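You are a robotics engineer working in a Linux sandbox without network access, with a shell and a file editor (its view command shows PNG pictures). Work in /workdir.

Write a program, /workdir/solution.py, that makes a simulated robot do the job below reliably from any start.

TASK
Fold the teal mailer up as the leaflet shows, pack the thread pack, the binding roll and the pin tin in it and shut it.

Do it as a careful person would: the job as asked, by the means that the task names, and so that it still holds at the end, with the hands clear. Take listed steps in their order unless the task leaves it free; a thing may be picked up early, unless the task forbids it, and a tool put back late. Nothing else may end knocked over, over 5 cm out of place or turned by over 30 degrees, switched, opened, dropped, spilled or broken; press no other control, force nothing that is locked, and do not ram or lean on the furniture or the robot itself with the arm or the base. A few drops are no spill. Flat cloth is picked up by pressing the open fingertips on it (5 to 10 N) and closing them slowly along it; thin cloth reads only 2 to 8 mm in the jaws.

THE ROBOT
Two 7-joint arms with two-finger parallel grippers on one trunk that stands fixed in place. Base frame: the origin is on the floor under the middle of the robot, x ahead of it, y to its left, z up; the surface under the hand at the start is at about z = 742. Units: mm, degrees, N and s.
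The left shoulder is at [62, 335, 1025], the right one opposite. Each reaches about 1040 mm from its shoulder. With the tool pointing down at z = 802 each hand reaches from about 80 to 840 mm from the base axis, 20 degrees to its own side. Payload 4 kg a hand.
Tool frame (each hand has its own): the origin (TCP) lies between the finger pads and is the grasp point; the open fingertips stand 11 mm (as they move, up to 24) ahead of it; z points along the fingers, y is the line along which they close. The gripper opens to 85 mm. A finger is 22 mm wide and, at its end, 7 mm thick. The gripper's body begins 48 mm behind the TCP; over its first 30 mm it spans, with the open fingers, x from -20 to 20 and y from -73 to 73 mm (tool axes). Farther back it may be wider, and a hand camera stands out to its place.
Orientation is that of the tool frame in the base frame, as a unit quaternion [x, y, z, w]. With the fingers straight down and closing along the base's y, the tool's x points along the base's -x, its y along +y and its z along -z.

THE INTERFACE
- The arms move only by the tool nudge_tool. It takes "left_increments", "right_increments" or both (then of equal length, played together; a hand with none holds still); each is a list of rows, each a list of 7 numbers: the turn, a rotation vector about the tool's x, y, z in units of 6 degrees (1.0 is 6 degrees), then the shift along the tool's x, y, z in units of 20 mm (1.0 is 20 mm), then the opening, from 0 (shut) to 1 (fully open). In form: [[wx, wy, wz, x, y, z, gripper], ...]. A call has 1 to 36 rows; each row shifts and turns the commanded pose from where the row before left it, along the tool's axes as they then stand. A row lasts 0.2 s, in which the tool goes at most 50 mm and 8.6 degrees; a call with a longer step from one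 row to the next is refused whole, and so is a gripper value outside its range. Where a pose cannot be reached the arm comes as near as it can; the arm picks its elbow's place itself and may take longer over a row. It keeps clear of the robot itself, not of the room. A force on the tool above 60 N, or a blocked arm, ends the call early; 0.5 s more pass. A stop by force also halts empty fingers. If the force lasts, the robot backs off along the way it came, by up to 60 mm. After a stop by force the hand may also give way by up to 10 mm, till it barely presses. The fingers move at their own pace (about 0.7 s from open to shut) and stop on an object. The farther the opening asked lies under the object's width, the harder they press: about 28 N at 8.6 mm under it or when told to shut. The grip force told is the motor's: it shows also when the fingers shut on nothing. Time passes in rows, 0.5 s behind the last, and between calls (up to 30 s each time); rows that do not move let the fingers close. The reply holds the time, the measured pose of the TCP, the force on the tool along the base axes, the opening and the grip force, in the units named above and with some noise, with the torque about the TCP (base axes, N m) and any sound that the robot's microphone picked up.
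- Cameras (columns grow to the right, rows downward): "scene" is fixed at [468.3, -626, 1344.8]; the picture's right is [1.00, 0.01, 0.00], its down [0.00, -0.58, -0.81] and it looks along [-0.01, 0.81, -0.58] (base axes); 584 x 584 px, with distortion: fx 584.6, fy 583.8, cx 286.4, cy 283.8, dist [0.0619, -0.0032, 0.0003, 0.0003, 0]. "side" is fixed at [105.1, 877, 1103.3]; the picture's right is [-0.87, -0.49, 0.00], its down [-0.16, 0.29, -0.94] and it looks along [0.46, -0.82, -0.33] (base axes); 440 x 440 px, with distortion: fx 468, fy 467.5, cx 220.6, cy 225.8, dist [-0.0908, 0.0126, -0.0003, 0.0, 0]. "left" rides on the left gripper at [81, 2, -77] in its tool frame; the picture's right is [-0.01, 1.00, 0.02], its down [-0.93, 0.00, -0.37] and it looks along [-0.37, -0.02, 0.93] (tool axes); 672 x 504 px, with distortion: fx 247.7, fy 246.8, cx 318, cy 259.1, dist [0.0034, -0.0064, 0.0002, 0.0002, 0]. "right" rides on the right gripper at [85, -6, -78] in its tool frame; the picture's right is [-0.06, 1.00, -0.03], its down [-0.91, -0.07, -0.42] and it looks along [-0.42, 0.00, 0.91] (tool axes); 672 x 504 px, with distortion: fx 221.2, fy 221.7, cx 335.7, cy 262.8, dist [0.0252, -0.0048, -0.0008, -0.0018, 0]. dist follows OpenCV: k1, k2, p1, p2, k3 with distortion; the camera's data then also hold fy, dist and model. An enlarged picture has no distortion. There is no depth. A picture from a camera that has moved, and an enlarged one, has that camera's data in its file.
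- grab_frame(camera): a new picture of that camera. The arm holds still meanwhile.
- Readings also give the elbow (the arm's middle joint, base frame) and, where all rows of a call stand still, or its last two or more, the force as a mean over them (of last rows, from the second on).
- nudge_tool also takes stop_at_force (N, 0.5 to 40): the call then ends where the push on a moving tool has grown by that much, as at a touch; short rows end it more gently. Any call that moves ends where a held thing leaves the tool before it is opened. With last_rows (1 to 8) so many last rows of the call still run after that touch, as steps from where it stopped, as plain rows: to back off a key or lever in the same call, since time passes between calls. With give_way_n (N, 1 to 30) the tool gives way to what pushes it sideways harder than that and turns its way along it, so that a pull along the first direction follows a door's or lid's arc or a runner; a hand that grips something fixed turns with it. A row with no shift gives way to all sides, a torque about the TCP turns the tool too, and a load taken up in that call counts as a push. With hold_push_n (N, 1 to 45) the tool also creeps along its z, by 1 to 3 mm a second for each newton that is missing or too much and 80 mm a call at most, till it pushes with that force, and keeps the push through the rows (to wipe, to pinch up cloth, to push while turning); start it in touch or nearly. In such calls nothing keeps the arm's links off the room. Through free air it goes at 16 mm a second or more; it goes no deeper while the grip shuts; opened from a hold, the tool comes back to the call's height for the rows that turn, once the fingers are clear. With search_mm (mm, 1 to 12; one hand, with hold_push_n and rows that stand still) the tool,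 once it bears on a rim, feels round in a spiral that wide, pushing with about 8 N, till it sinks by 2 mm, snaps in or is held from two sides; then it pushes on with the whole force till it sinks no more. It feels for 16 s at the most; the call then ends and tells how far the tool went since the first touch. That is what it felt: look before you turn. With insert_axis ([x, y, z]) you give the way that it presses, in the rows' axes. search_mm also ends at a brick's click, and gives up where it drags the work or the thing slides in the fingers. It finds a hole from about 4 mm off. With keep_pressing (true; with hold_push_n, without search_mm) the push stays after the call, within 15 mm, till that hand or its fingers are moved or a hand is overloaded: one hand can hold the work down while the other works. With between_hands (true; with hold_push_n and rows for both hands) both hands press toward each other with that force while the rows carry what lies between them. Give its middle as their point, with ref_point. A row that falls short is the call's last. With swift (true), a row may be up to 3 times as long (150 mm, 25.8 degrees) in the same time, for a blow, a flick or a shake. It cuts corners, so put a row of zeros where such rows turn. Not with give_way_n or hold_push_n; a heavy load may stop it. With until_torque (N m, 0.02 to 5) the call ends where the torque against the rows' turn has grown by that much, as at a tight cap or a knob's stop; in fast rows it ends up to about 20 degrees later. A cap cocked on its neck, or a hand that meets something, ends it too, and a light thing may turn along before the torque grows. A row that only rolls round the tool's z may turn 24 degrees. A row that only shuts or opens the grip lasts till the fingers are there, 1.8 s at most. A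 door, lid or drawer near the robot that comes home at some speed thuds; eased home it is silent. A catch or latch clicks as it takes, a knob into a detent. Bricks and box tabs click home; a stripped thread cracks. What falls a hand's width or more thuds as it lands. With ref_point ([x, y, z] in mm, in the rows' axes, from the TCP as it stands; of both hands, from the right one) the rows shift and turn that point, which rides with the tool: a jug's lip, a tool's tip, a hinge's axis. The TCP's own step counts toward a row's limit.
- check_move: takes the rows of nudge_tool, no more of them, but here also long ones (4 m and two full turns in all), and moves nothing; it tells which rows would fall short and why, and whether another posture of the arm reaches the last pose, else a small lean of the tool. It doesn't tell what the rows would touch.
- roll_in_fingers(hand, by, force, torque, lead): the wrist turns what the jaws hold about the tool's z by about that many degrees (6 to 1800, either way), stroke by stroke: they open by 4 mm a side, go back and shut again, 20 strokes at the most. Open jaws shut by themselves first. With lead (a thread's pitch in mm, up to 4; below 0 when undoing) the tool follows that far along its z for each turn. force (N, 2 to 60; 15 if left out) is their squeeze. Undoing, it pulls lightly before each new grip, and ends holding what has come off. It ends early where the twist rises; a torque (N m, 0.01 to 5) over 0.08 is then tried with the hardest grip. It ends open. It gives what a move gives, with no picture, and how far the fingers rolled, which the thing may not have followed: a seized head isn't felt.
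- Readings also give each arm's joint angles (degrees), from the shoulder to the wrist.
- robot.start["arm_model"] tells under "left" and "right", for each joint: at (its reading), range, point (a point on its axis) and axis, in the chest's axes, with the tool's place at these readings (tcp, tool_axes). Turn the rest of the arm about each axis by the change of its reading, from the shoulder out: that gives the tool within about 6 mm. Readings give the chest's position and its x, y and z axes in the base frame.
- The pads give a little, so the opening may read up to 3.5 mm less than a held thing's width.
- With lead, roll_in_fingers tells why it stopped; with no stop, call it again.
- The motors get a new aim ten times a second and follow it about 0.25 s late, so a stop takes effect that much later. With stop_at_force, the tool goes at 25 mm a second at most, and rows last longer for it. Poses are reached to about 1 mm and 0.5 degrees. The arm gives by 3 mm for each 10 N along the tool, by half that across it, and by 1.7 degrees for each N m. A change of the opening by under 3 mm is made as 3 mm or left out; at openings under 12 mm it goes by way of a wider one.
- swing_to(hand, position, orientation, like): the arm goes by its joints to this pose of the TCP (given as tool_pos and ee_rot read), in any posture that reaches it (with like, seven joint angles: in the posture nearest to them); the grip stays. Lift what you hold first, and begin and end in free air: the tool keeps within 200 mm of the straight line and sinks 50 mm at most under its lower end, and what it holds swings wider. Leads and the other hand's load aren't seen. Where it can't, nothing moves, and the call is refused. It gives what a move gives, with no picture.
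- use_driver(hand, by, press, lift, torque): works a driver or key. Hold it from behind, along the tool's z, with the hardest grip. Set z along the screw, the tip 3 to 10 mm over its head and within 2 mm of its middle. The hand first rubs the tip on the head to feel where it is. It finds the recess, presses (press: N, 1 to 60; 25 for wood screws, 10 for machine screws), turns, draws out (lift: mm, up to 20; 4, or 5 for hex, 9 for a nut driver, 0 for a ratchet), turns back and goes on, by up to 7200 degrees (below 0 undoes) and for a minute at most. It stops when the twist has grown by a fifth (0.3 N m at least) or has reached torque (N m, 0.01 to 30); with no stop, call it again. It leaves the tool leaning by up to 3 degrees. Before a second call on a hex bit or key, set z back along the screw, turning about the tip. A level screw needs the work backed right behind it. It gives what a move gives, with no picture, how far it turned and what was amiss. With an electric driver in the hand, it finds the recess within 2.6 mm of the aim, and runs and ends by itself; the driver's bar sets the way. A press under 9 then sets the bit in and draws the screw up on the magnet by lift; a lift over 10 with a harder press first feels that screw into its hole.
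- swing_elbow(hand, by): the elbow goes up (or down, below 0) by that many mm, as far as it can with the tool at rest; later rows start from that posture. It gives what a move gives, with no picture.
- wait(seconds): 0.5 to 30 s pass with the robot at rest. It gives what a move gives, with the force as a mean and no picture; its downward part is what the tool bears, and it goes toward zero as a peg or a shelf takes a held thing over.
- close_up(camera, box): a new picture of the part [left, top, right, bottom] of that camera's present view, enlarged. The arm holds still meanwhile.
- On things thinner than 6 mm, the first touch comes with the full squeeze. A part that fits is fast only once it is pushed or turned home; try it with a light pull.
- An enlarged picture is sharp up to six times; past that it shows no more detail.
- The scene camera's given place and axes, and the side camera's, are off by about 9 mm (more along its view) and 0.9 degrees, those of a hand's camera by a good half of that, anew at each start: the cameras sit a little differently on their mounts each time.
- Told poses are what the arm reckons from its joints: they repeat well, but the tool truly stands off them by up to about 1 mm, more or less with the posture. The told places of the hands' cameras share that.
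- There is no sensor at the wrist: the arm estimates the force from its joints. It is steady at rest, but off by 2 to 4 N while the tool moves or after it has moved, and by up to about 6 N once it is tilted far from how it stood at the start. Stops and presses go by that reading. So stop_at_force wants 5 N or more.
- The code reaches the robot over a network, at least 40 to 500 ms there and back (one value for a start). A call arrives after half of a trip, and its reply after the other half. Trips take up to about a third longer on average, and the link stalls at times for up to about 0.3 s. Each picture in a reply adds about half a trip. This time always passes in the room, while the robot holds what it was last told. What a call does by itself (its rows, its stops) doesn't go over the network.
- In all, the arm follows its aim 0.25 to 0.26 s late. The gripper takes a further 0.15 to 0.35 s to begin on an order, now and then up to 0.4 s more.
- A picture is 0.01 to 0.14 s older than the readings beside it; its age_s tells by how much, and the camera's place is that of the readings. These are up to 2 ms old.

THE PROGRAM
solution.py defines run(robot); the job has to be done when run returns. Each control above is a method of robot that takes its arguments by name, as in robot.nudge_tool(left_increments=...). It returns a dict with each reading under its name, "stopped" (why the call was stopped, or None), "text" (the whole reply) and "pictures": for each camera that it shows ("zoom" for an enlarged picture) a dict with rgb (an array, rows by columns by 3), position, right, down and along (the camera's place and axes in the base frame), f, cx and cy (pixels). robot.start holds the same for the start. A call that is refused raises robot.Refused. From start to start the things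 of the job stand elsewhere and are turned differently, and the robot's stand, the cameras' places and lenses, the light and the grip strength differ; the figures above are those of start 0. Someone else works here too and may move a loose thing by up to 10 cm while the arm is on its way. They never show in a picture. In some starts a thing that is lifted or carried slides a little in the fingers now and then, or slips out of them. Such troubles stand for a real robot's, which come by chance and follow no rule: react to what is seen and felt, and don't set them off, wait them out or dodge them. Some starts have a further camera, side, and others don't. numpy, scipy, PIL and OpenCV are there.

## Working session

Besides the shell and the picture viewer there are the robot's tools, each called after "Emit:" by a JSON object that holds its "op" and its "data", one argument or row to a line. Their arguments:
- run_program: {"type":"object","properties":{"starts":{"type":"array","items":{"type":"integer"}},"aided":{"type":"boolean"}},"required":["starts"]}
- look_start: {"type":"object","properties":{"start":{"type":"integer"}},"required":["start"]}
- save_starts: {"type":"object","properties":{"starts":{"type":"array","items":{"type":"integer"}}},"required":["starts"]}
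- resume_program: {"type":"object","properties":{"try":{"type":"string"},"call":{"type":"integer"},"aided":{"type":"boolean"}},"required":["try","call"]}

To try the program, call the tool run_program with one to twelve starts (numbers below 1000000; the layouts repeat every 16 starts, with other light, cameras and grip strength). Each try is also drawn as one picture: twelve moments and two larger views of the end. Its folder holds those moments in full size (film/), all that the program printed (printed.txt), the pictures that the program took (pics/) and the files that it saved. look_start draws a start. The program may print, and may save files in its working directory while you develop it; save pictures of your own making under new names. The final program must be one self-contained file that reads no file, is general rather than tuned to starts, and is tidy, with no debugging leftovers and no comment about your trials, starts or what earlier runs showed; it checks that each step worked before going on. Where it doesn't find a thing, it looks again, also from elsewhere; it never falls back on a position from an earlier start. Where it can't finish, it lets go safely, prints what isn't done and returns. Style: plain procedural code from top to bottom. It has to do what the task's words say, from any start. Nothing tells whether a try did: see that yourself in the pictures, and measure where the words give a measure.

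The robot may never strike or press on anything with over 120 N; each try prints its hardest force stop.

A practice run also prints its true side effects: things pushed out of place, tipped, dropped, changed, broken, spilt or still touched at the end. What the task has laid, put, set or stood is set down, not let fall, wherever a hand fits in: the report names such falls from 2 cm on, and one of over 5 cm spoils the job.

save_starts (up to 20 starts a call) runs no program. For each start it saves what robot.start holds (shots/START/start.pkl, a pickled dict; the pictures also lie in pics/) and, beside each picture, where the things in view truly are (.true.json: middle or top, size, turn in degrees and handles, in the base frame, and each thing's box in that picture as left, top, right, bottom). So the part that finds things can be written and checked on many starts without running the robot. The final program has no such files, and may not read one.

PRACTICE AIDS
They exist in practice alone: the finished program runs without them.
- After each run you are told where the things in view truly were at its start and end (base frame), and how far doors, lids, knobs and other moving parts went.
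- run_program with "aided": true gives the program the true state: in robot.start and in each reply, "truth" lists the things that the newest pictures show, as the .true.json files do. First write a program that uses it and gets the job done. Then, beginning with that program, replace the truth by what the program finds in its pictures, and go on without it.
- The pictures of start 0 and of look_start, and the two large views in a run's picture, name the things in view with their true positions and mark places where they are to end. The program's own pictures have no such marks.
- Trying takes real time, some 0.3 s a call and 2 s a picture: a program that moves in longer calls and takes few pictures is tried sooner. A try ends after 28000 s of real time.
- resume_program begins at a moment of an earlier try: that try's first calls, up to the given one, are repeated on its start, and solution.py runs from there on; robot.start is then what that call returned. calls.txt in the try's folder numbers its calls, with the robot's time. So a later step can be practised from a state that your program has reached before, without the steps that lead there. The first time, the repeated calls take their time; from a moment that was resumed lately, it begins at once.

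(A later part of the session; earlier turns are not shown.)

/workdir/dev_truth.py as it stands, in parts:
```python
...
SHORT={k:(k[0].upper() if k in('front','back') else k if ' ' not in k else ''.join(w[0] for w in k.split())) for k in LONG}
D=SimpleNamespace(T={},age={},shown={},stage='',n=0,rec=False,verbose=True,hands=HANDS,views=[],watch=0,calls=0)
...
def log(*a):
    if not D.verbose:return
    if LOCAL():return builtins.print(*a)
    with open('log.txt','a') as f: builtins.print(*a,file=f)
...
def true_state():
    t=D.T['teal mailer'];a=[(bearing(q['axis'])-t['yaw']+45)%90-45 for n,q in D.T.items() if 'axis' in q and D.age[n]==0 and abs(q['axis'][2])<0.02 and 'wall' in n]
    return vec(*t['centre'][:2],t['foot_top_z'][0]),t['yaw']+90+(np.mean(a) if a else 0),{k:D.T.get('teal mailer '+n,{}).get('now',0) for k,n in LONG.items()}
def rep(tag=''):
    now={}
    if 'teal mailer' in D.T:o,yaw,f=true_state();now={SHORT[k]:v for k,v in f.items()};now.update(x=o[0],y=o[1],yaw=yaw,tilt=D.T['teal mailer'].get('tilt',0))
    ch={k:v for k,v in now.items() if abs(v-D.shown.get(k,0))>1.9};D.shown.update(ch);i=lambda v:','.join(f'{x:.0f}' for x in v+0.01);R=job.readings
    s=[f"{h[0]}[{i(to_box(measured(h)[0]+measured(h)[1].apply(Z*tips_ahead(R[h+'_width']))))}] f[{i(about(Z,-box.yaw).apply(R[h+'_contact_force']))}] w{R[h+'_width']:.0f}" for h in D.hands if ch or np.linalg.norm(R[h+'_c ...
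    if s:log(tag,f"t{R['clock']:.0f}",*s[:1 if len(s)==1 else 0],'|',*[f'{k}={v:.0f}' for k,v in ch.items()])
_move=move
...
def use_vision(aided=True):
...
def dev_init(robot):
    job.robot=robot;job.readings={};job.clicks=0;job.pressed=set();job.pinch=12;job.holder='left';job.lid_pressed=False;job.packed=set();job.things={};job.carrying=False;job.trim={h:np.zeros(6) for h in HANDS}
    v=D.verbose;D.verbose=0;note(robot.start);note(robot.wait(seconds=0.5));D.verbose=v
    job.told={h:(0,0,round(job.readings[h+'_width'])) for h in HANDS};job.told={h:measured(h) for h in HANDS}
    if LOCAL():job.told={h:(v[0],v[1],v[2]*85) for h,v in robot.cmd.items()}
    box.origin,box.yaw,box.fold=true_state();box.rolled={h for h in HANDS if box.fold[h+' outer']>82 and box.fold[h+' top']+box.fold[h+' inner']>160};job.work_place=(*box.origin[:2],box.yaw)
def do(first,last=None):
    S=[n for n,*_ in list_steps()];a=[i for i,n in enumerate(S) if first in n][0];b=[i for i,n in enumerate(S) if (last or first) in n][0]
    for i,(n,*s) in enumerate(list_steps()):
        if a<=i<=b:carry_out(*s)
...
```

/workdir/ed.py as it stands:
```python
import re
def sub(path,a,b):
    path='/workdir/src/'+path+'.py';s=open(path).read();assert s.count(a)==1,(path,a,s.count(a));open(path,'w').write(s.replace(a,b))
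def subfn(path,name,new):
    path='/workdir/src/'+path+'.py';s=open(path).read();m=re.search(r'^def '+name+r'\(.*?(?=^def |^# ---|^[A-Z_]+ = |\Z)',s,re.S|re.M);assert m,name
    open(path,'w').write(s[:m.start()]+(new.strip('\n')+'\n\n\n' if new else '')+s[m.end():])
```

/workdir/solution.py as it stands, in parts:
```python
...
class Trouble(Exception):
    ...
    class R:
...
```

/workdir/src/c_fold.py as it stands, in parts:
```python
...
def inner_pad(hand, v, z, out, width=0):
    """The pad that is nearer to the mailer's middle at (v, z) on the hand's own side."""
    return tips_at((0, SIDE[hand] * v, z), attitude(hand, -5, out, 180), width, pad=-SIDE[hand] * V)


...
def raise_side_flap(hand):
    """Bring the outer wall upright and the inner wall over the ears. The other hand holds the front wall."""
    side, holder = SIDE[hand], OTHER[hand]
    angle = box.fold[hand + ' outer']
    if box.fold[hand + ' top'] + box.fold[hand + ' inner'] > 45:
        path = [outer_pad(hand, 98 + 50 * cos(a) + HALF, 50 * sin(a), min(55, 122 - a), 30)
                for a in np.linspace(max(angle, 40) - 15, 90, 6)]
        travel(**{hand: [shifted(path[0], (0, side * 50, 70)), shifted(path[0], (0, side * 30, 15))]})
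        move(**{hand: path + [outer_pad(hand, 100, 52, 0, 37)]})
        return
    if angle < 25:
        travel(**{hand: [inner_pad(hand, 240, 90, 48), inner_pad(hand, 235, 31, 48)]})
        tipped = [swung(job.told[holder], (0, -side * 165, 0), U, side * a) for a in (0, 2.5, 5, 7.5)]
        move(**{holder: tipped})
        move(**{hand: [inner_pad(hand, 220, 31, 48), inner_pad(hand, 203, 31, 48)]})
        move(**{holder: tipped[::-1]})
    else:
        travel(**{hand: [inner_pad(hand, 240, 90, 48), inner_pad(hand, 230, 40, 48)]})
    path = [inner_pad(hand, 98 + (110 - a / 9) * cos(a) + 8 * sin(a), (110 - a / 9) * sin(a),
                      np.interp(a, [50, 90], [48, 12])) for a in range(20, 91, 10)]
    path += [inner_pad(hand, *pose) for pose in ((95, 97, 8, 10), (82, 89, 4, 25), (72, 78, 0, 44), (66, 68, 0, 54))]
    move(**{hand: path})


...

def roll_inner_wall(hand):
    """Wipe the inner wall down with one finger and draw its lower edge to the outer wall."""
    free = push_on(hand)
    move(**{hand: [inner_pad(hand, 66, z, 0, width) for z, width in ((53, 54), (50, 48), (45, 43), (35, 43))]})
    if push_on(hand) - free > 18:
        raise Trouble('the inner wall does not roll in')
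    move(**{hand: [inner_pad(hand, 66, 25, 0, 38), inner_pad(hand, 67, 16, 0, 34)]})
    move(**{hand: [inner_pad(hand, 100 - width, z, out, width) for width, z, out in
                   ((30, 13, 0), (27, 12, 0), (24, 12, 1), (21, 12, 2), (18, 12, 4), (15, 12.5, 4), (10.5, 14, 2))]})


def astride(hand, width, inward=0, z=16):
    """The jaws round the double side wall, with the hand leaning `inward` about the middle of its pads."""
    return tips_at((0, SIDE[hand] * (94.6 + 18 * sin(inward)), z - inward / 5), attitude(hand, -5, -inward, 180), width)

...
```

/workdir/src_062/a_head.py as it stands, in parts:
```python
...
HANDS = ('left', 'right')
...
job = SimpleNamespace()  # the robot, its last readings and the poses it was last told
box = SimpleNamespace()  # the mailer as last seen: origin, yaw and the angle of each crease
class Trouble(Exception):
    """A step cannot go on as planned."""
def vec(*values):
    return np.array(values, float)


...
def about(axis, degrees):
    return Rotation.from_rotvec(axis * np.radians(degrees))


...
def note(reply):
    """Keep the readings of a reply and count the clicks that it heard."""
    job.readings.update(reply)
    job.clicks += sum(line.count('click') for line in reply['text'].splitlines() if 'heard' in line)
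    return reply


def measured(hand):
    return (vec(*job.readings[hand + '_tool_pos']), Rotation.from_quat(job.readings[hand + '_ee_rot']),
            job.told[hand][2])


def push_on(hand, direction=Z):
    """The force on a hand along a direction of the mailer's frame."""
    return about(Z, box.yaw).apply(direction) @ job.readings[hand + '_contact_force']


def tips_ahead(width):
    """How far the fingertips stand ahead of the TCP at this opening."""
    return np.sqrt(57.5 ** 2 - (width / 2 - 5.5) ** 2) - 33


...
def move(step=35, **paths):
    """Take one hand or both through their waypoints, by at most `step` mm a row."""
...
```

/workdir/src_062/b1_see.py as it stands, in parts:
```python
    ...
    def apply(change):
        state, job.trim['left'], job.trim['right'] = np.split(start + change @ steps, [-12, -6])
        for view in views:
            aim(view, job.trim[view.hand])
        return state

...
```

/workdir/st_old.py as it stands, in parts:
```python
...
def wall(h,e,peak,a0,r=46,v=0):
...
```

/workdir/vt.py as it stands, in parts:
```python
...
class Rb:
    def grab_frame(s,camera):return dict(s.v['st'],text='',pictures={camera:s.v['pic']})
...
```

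```bash
cd /workdir; python3 - <<'EOF'
from ed import *
sub('c_fold',"np.interp(a, [50, 90], [48, 12])) for a in range(20, 91, 10)]","np.interp(a, [50, 90], [48, 16])) for a in range(20, 91, 10)]")
sub('c_fold',"[inner_pad(hand, *pose) for pose in ((95, 97, 8, 10), (82, 89, 4, 25), (72, 78, 0, 44), (66, 68, 0, 54))]",
 "[inner_pad(hand, v, z, 16, width) for v, z, width in ((95, 97, 10), (82, 88, 25), (72, 77, 44), (66, 67, 54))]")
subfn('c_fold','roll_inner_wall','''
def roll_inner_wall(hand):
    """Wipe the inner wall down with one finger and draw its lower edge to the outer wall.

    The hand leans outward, so that the wall's push keeps the jointed fingertip straight.
    """
    free = push_on(hand)
    for poses in (((53, 16, 54), (50, 16, 48), (45, 16, 43), (35, 16, 43)), ((25, 16, 39), (16, 13, 36))):
        move(**{hand: [inner_pad(hand, 66, *pose) for pose in poses]})
        if push_on(hand) - free > 15:
            raise Trouble('the inner wall does not roll in')
    move(**{hand: [inner_pad(hand, 100 - width, z, out, width) for width, z, out in
                   ((30, 13, 9), (27, 12, 6), (24, 12, 5), (21, 12, 4), (18, 12, 4), (15, 12.5, 4), (10.5, 14, 2))]})
''')
EOF
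cat > dev_t.py <<'EOF'
TRIM={2012:{'left': [0.977, 4.182, -0.646, 0.7, 0.138, 0.343], 'right': [1.683, 6.139, -2.945, -0.238, -0.261, -0.104]},
2004:{'left': [-2.561, -7.088, 0.697, 0.336, 0.593, 0.214], 'right': [-1.977, -1.604, -0.22, -0.056, 0.255, -0.182]},
1024:{'left': [4.064, 6.701, 3.97, -0.135, -0.157, 0.113], 'right': [3.378, 2.126, 2.444, 0.075, 0.457, 0.003]}}
def look():
    for c in ('left','right'):note(job.robot.grab_frame(camera=c))
    o,y,f=true_state();R=job.readings;tb=lambda p:about(Z,-y).apply(p-o)
    log('LOOK',o,round(y,1),{SHORT[k]:round(float(v)) for k,v in f.items() if v>3})
    for h in HANDS:t=measured(h);log('   ',h,'tips',tb(t[0]+t[1].apply(Z*tips_ahead(R[h+'_width']))),'w',R[h+'_width'],'g',R[h+'_finger_force'],'f',about(Z,-y).apply(R[h+'_contact_force']))
def begin(robot,n):
    dev_init(robot);job.leeway=6
    for c in HANDS:note(robot.grab_frame(camera=c))
    box.origin,box.yaw,box.fold=true_state();box.rolled={h for h in HANDS if box.fold[h+' outer']>82 and box.fold[h+' top']+box.fold[h+' inner']>160}
    use_vision();job.trim={h:vec(*v) for h,v in TRIM[n].items()}
def snaps(*fns):
    m0=move
    def m1(step=35,**p):
        f=sys._getframe(1).f_code.co_name
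        for k in D.age:D.age[k]+=1
        D.hands=list(p)
        try:_move(step=step,**p)
        finally:
            if f in fns:note(job.robot.grab_frame(camera=list(p)[0]))
            rep(f[:12])
    globals().update(move=m1)
EOF
cat > dev_u.py <<'EOF'
def t(robot):
    begin(robot,2012);snaps('roll_inner_wall');do('fold the left side','press the right tabs')
EOF
./mk 't(robot)' dev_t.py dev_u.py
```

```text
(no output)
```

Emit:
{"op": "resume_program", "data": {
  "try": "062_start2012",
  "call": 158,
  "aided": true
}}

```text
start 2012: the program ran to its end; ended at 474 s after 100 calls; force stops 0; side effects: none; picture: runs/066_start2012/film.png
truly, at the start (base frame, mm): teal mailer middle [370.0, 194.0, 748.0], turned -83.0 degrees; thread pack middle [542.0, -142.0, 764.0], turned 8.0 degrees; teal mailer inside top [374.0, 194.0, 749.0], turned -83.0 degrees; binding roll middle [564.0, -206.0, 764.0], turned 162.0 degrees; pin tin middle [548.0, -74.0, 759.0], turned 48.0 degrees; teal mailer lid middle [544.0, 214.0, 748.0], turned to -0.0 degrees (shut 90.0, open 0.0); teal mailer back wall middle [458.0, 204.0, 748.0], turned to -0.0 degrees (shut 90.0, open 0.0); teal mailer right lid wing middle [558.0, 106.0, 748.0], turned to 0.0 degrees (shut 90.0, open 0.0); teal mailer right back ear middle [471.0, 84.0, 748.0], turned to 0.0 degrees (shut 90.0, open 0.0); teal mailer tuck flap middle [627.0, 224.0, 748.0], turned to -0.0 degrees (shut 90.0, open 0.0); teal mailer left lid wing middle [533.0, 322.0, 748.0], turned to 0.0 degrees (shut 90.0, open 0.0); teal mailer left back ear middle [443.0, 324.0, 748.0], turned to 0.0 degrees (shut 90.0, open 0.0); teal mailer right outer wall middle [385.0, 67.0, 748.0], turned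 to -0.0 degrees (shut 90.0, open 0.0); teal mailer left outer wall middle [355.0, 321.0, 748.0], turned to -0.0 degrees (shut 90.0, open 0.0); teal mailer right wall top middle [388.0, 34.0, 748.0], turned to 0.0 degrees (shut 90.0, open 0.0); mailer leaflet middle [771.0, 315.0, 879.0], turned -69.0 degrees
truly, at the end (base frame, mm): teal mailer middle [420.0, 255.0, 748.0], turned -78.0 degrees; thread pack middle [542.0, -142.0, 764.0], turned 8.0 degrees; teal mailer inside top [423.0, 256.0, 749.0], turned -78.0 degrees; binding roll middle [564.0, -206.0, 764.0], turned 162.0 degrees; pin tin middle [548.0, -74.0, 759.0], turned 48.0 degrees; teal mailer left lid wing middle [454.0, 373.0, 866.0], turned to 9.1 degrees (shut 90.0, open 0.0); teal mailer right lid wing middle [501.0, 161.0, 865.0], turned to -0.6 degrees (shut 90.0, open 0.0); teal mailer left wall top middle [400.0, 348.0, 807.0], turned to 84.1 degrees (shut 90.0, open 0.0); teal mailer right wall top middle [439.0, 162.0, 807.0], turned to 86.0 degrees (shut 90.0, open 0.0); teal mailer right front ear middle [407.0, 155.0, 776.0], turned to 89.5 degrees (shut 90.0, open 0.0); teal mailer left outer wall middle [399.0, 352.0, 778.0], turned to 89.6 degrees (shut 90.0, open 0.0); teal mailer left back ear middle [432.0, 355.0, 776.0], turned to 89.5 degrees (shut 90.0, open 0.0); teal mailer right outer wall middle [440.0, 159.0, 778.0], turned to 89.5 degrees (shut 90.0, open 0.0); teal mailer left inner wall middle [401.0, 345.0, 779.0], turned to 95.2 degrees (shut 90.0, open 0.0); teal mailer right inner wall middle [438.0, 166.0, 778.0], turned to 93.3 degrees (shut 90.0, open 0.0); teal mailer left front ear middle [368.0, 342.0, 776.0], turned to 89.5 degrees (shut 90.0, open 0.0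)
truly, parts that move: teal mailer lid turns from 90 (shut) to 0 (open) degrees: -0 at the start, -1.3 to 7.3 on the way, -1.1 at the end; teal mailer back wall turns from 90 (shut) to 0 (open) degrees: -0 at the start, -0 to 141.5 on the way, 89.6 at the end; teal mailer right lid wing turns from 90 (shut) to 0 (open) degrees: 0 at the start, -0.6 to 1.2 on the way, -0.6 at the end; teal mailer right back ear turns from 90 (shut) to 0 (open) degrees: 0 at the start, -6.5 to 167.9 on the way, 89.5 at the end; teal mailer tuck flap turns from 90 (shut) to 0 (open) degrees: -0 at the start, -0 to -0 on the way, -0 at the end; teal mailer left lid wing turns from 90 (shut) to 0 (open) degrees: 0 at the start, 0 to 10.7 on the way, 9.1 at the end; teal mailer left back ear turns from 90 (shut) to 0 (open) degrees: 0 at the start, -6.6 to 168.9 on the way, 89.5 at the end; teal mailer right outer wall turns from 90 (shut) to 0 (open) degrees: -0 at the start, -0 to 90.4 on the way, 89.5 at the end
```

```bash
cd /workdir && W=120 ./pk | grep -vE '^(press_on|travel|lift_off|set_jaws)'; ls runs/$(ls runs | tail -1)/pics | grep png | tr '\n' ' ' | sed 's/.png//g;s/_right/r/g;s/_left/l/g'
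```

```text
== fold_side left 0 call 4
pinch_board t324 r[-59,-63,30] f[-3,-0,1] w3 | F=90 y=254
  see1 q0.91 F=90
raise_side_f t333 r[-60,-65,42] f[-2,-2,-1] w3 | F=87 ro=6 tilt=8
raise_side_f t334 l[-0,203,30] f[-2,0,-0] w0 | lo=4 lt=2
raise_side_f t336 r[-60,-60,29] f[-0,-0,-0] w3 | F=90 lo=18 lt=8 li=7 ro=1 tilt=0
raise_side_f t339 l[1,92,61] f[-1,0,5] w56 | lfe=94 lbe=99 lo=90 lt=51 li=19
square_walls t340 r[-62,-61,29] f[-4,-0,1] w3 | F=82 lfe=90 x=417
  see2 q0.85 F=82 lfe=84(-7) lbe=78(-21) lt=39(-13) li=44(+25) rw=-1
square_walls t352 r[16,-95,59] f[-3,-2,9] w63 |
square_walls t354 r[5,-95,51] f[-2,-1,6] w34 | F=85 B=89 lbe=90 lt=57 li=17
roll_inner_w t356 l[0,85,30] f[-1,-1,3] w44 | lo=88 lt=96 li=45
roll_inner_w t358 l[0,83,12] f[-3,-1,2] w37 | li=54
roll_inner_w t360 l[0,94,13] f[-2,-4,-1] w14 | lt=70 li=105
seat_tabs t362 l[-0,96,15] f[-2,1,-3] w9 | li=109
   ! ['heard: click, click']
seat_tabs t370 l[0,99,15] f[-2,1,7] w21 | lo=90 lt=82 li=99
   ! ["left OOR: row 1 (row 1: the arm can't take that pose from this posture; short by 0.0 mm and 5.0 degrees)"]
  see3 q0.93 F=90 B=90 lid=-1 lfe=90 lbe=90 lt=82 li=97
== press_tabs left 0 call 46
  see4 q0.93
== fold_side right 0 call 58
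pinch_board t409 l[-59,62,30] f[0,-1,1] w3 | F=90 x=420
  see5 q0.77 lw=7
raise_side_f t418 l[-59,67,44] f[-2,1,-2] w3 | y=255 tilt=7
raise_side_f t419 r[0,-203,31] f[-2,-2,-2] w0 | ro=3
raise_side_f t420 l[-59,61,31] f[-0,1,0] w3 | ro=18 rt=8 ri=7 y=252 tilt=0
raise_side_f t424 r[1,-92,60] f[-2,-2,2] w54 | rfe=90 rbe=90 ro=90 rt=72 ri=11
roll_inner_w t425 r[-0,-86,30] f[-2,-1,2] w44 | rt=100 ri=33
roll_inner_w t427 r[1,-83,11] f[-3,-0,1] w37 | ri=51
roll_inner_w t430 r[-1,-94,14] f[-0,2,-1] w14 | rt=70 ri=105
seat_tabs t432 r[0,-95,15] f[-2,-2,-3] w9 | ri=110
   ! ['heard: click, click']
seat_tabs t440 r[1,-96,18] f[-1,-2,7] w20 | rt=81 ri=99 y=255 tilt=2
  see6 q0.86 y=255 lw=11 rt=82 ri=97
== press_tabs right 0 call 88
  see7 q0.88
192r 194l 195r 199l 200r 212l 213r 219l 222l 224l 238l 239r 251l 252r 257l 258r 267r 269r 271r 283l 284r 296l 297r 
```

```bash
cd /workdir && cat src/e_lid.py && cat src/f_main.py
```

```text
# ---------------------------------------------------------------- wings, tuck flap and lid

def on_lid(lid, along, v, lift=0):
    """The point of the lid that lies `along` from its hinge and `lift` off its outer face."""
    hinge = vec(59 + 59 * cos(box.fold['back']), v, HALF + 59 * sin(box.fold['back']))
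    return hinge + along * vec(-sin(lid), 0, cos(lid)) + lift * vec(cos(lid), 0, sin(lid))


def on_tuck(lid, tuck, depth, v, lift=0):
    """The point of the tuck flap that lies `depth` from its crease and `lift` off its outer face."""
    return on_lid(lid, 114.5, v) + about(-V, lid + tuck).apply((lift, 0, depth))


def tuck_grip(hand, lid, tuck, width=0, off=0):
    """The waypoint with a corner of the tuck flap between the pads, or drawn back from it by `off`."""
    rise, depth = (55, 22) if hand == 'left' else (14, 38)
    along, outward = vec(-sin(lid + tuck), 0, cos(lid + tuck)), SIDE[hand] * V
    back = cos(rise) * outward + sin(rise) * along
    return tips_at(on_tuck(lid, tuck, depth, SIDE[hand] * 55) + off * back, pointing(-back, along), width)


def lid_angles():
    """How far the lid leans forward from upright, and how far the tuck flap is folded."""
    return box.fold['lid'] + box.fold['back'] - 90, box.fold['tuck']


def grip_tuck(hand):
    lid, tuck = lid_angles()
    travel(**{hand: [tuck_grip(hand, lid, tuck, 50, 110), tuck_grip(hand, lid, tuck, 50, 60)]})
    pinch_board(hand, tuck_grip(hand, lid, tuck), 50, 'tuck flap')


def release_tuck(hand):
    set_jaws(hand, 34)
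    tcp, turn, width = job.told[hand]
    clear = tcp - turn.apply(55 * Z), turn, width
    move(**{hand: [clear, shifted(clear, (0, SIDE[hand] * 15, 20))]})


def fold_wing(hand, attempt):
    """Sweep a wing round with one finger and pinch it against the lid, while the other hand holds the tuck flap."""
    def jaw(out, forward, width=32, along=60):
        lid = lid_angles()[0]
        return tips_at(on_lid(lid, along, SIDE[hand] * (94 + out), -forward),
                       about(-V, lid) * attitude(hand, 0, 50, 90), width, pad=-U)

    grip_tuck(OTHER[hand])
    check_place('lid', 'tuck')
    job.pinch -= np.clip(0.6 * (90 - box.fold[hand + ' wing']), 1, 4) if box.fold[hand + ' wing'] > 70 else 0
    travel(**{hand: [jaw(85, -25, along=100), jaw(85, -25)]})
    sweep = (36, -25), (36, -10), (35, 3), (28, 15), (16, 23), (0, 27), (-20, 27), (-32, 27)
    move(**{hand: [jaw(out, forward) for out, forward in sweep]})
    move(**{hand: [jaw(-36, 20, 24)] + [jaw(-36, job.pinch - HALF, job.pinch)] * 3})
    set_jaws(hand, 32)
    move(**{hand: [jaw(-30, 27), jaw(30, 27), jaw(70, 27, along=80)]})
    release_tuck(OTHER[hand])


def backing(z, off=0):
    """The open left fingers against the outside of the back wall."""
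    return tips_at((67.5 + HALF + off, 10, z), about(U, -20) * attitude('left', 30, 0, 0), 85)


def way_behind():
    return [tips_at((130, 190, 150), attitude('left', 15, 25, 45), 85), backing(120, 50), backing(36, 12)]


def back_the_box():
    travel(left=way_behind())
    move(left=[backing(36)])
    job.holder = 'left'
    check_place()


def fold_tuck(attempt):
    """Roll the tuck flap over, leaving it enough spring to hold the lid shut, and bend the lid partly down."""
    back_the_box()
    set_elbow('right', ELBOW_HEIGHT['right'] + 90)  # it sinks as the flap is rolled
    grip_tuck('right')
    poses = [(0, tuck) for tuck in np.linspace(box.fold['tuck'], 98 + 3 * attempt, 11)]
    poses += [(5, 85), (15, 72), (25, 62), (35, 52), (45, 45), (55, 38), (45, 42), (35, 46), (25, 50)]
    move(right=[tuck_grip('right', *pose) for pose in poses])
    release_tuck('right')
    move(left=way_behind()[::-1])


def spanning(front, lid, out):
    """The waypoint with the lowest corner of the front finger at a point, and the rear finger on the lid."""
    span = on_lid(lid, 64, front[1], HALF + 0.5) - front
    turn = about(V, min(26, -bearing(span[::2]))) * attitude('right', 0, out, 90)
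    return tips_at(front + turn.apply(11 * U), turn, min(85, np.linalg.norm(span)), pad=-U)


def shut_lid(attempt):
    """Steer the tuck flap in behind the front wall with one finger while the other finger brings the lid down."""
    if box.fold['lid'] > 38:
        fold_tuck(attempt)
        find_mailer(['lid', 'tuck'])
    back_the_box()
    lid, tuck = lid_angles()
    # The lid sinks as far as the push on the flap takes it anyway, so that the fingertip does not slip.
    poses = [(min(56, lid + 1.8 * (a - tuck)), a, 42) for a in tuck + np.linspace(0, 1, 10) ** 1.5 * (113 - tuck)]
    poses += [(62, 116, 40), (68, 112, 38)]
    out = easiest('right', range(30, 55, 4), lambda o: [spanning(on_tuck(lid, tuck, 42, -20, 25), lid, o)])
    path = [spanning(on_tuck(*pose, -20, HALF), pose[0], out) for pose in poses]
    travel(right=[shifted(path[0], (0, -150, 40)), shifted(path[0], (5, 0, 25))])
    move(step=12, right=path)
    move(step=6, right=[spanning(vec(-63, -20, 65), a, out) for a in (70, 73, 77, 81, 85, 88)])
    lift_off('right', 110)
    move(left=way_behind()[::-1])


def press_lid(attempt):
    """Press on the lid's front edge till it bears on the walls."""
    if press_on('right', (-42, 0), attitude('right', 0, 16, 90), 7) < 65:
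        job.pressed.add('lid')


# ---------------------------------------------------------------- the job

def survey():
    """Find the flat blank, trim the hands' cameras on it, and find the things to pack."""
    box.fold, box.rolled = dict.fromkeys(CREASES, 0.0), set()
    find_blank()
    views = []
    for pose in ((160, 150, 10, 0), (160, 150, 10, 85), (160, 150, 10, 165), (230, 130, 55, 90)):
        travel(**{hand: [lookout(hand, *pose)] for hand in HANDS})
        views += [take_view(hand) for hand in HANDS]
    job.trim = {hand: np.zeros(6) for hand in HANDS}
    if not calibrate(views):
        raise Trouble('the views of the flat mailer do not agree')
    search_table(THINGS)
    job.work_place = choose_work_place()
    find_mailer([])


def is_folded(creases, angle):
    return all(box.fold[crease] > angle for crease in creases)


def is_rolled(hand):
    return hand in box.rolled


def is_pressed(part):
    return part in job.pressed


def is_shut():
    return is_pressed('lid') and is_folded(['lid'], 77)


def list_steps():
    """The steps in the leaflet's order: name, action, the parts that it may fold, and the test that it is done."""
    steps = [('lift the front wall', start_front_wall, ['front'], partial(is_folded, ['front'], 17)),
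             ('fold the front wall', fold_front_wall, ['front'], partial(is_folded, ['front'], 66)),
             ('lift the back wall', raise_back_wall, ['back'], partial(is_folded, ['back'], 48)),
             ('bring the mailer within reach', slide_mailer, ['front'], can_reach_behind),
             ('fold the back wall', fold_back_wall, ['back'], partial(is_folded, ['back'], 66)),
             ('bring the mailer to the work place', slide_mailer, ['front'], at_work_place)]
    for hand in HANDS:
        ears = [hand + ' back ear', hand + ' front ear']
        steps += [(f'fold the {hand} ears', partial(fold_ears, hand), ears, partial(is_folded, ears, EAR_IN))]
    for hand in HANDS:
        walls = ['front', 'back', hand + ' side']
        steps += [(f'fold the {hand} side', partial(fold_side, hand), walls, partial(is_rolled, hand)),
                  (f'press the {hand} tabs home', partial(press_tabs, hand), [], partial(is_pressed, hand))]
    for name in THINGS:
        steps += [(f'pack the {name}', partial(pack, name), [], partial(is_packed, name))]
    for hand in HANDS[::-1]:
        wing = [hand + ' wing']
        steps += [(f'fold the {hand} wing', partial(fold_wing, hand), wing, partial(is_folded, wing, 86.5))]
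    return steps + [('fold the tuck flap', fold_tuck, ['lid', 'tuck'], partial(is_folded, ['tuck'], 36)),
                    ('shut the lid', shut_lid, ['lid', 'tuck'], partial(is_folded, ['lid'], 66)),
                    ('press the lid home', press_lid, ['lid'], is_shut)]


def carry_out(action, moved, is_done):
    """Do a step, look at the mailer, and do it again if it has not worked."""
    for attempt in range(TRIES):
        if is_done():
            return
        try:
            action(attempt)
            clear_hands()
        except Trouble as trouble:
            print('Trying again:', trouble)
            let_go()
            take_posture()
        find_mailer(moved)
    if not is_done():
        raise Trouble(f'it did not hold after {TRIES} tries')


def run(robot):
    job.robot, job.readings, job.clicks = robot, dict(robot.start), 0
    job.told = {hand: (None, None, 85) for hand in HANDS}
    job.told = {hand: measured(hand) for hand in HANDS}
    job.things, job.packed, job.carrying, job.leeway = {}, set(), False, 0
    job.holder, job.pinch, job.pressed = 'left', 12, set()
    steps = list_steps()
    to_do = [name for name, *_ in steps]
    try:
        survey()
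        for name, action, moved, is_done in steps:
            carry_out(action, moved, is_done)
            to_do.remove(name)
    except (Trouble, robot.Refused) as trouble:
        with suppress(robot.Refused):
            let_go()
        print(f'Stopped: {trouble}. Not done: {", ".join(to_do)}.')
    else:
        print('The mailer is folded, packed and shut.')
```

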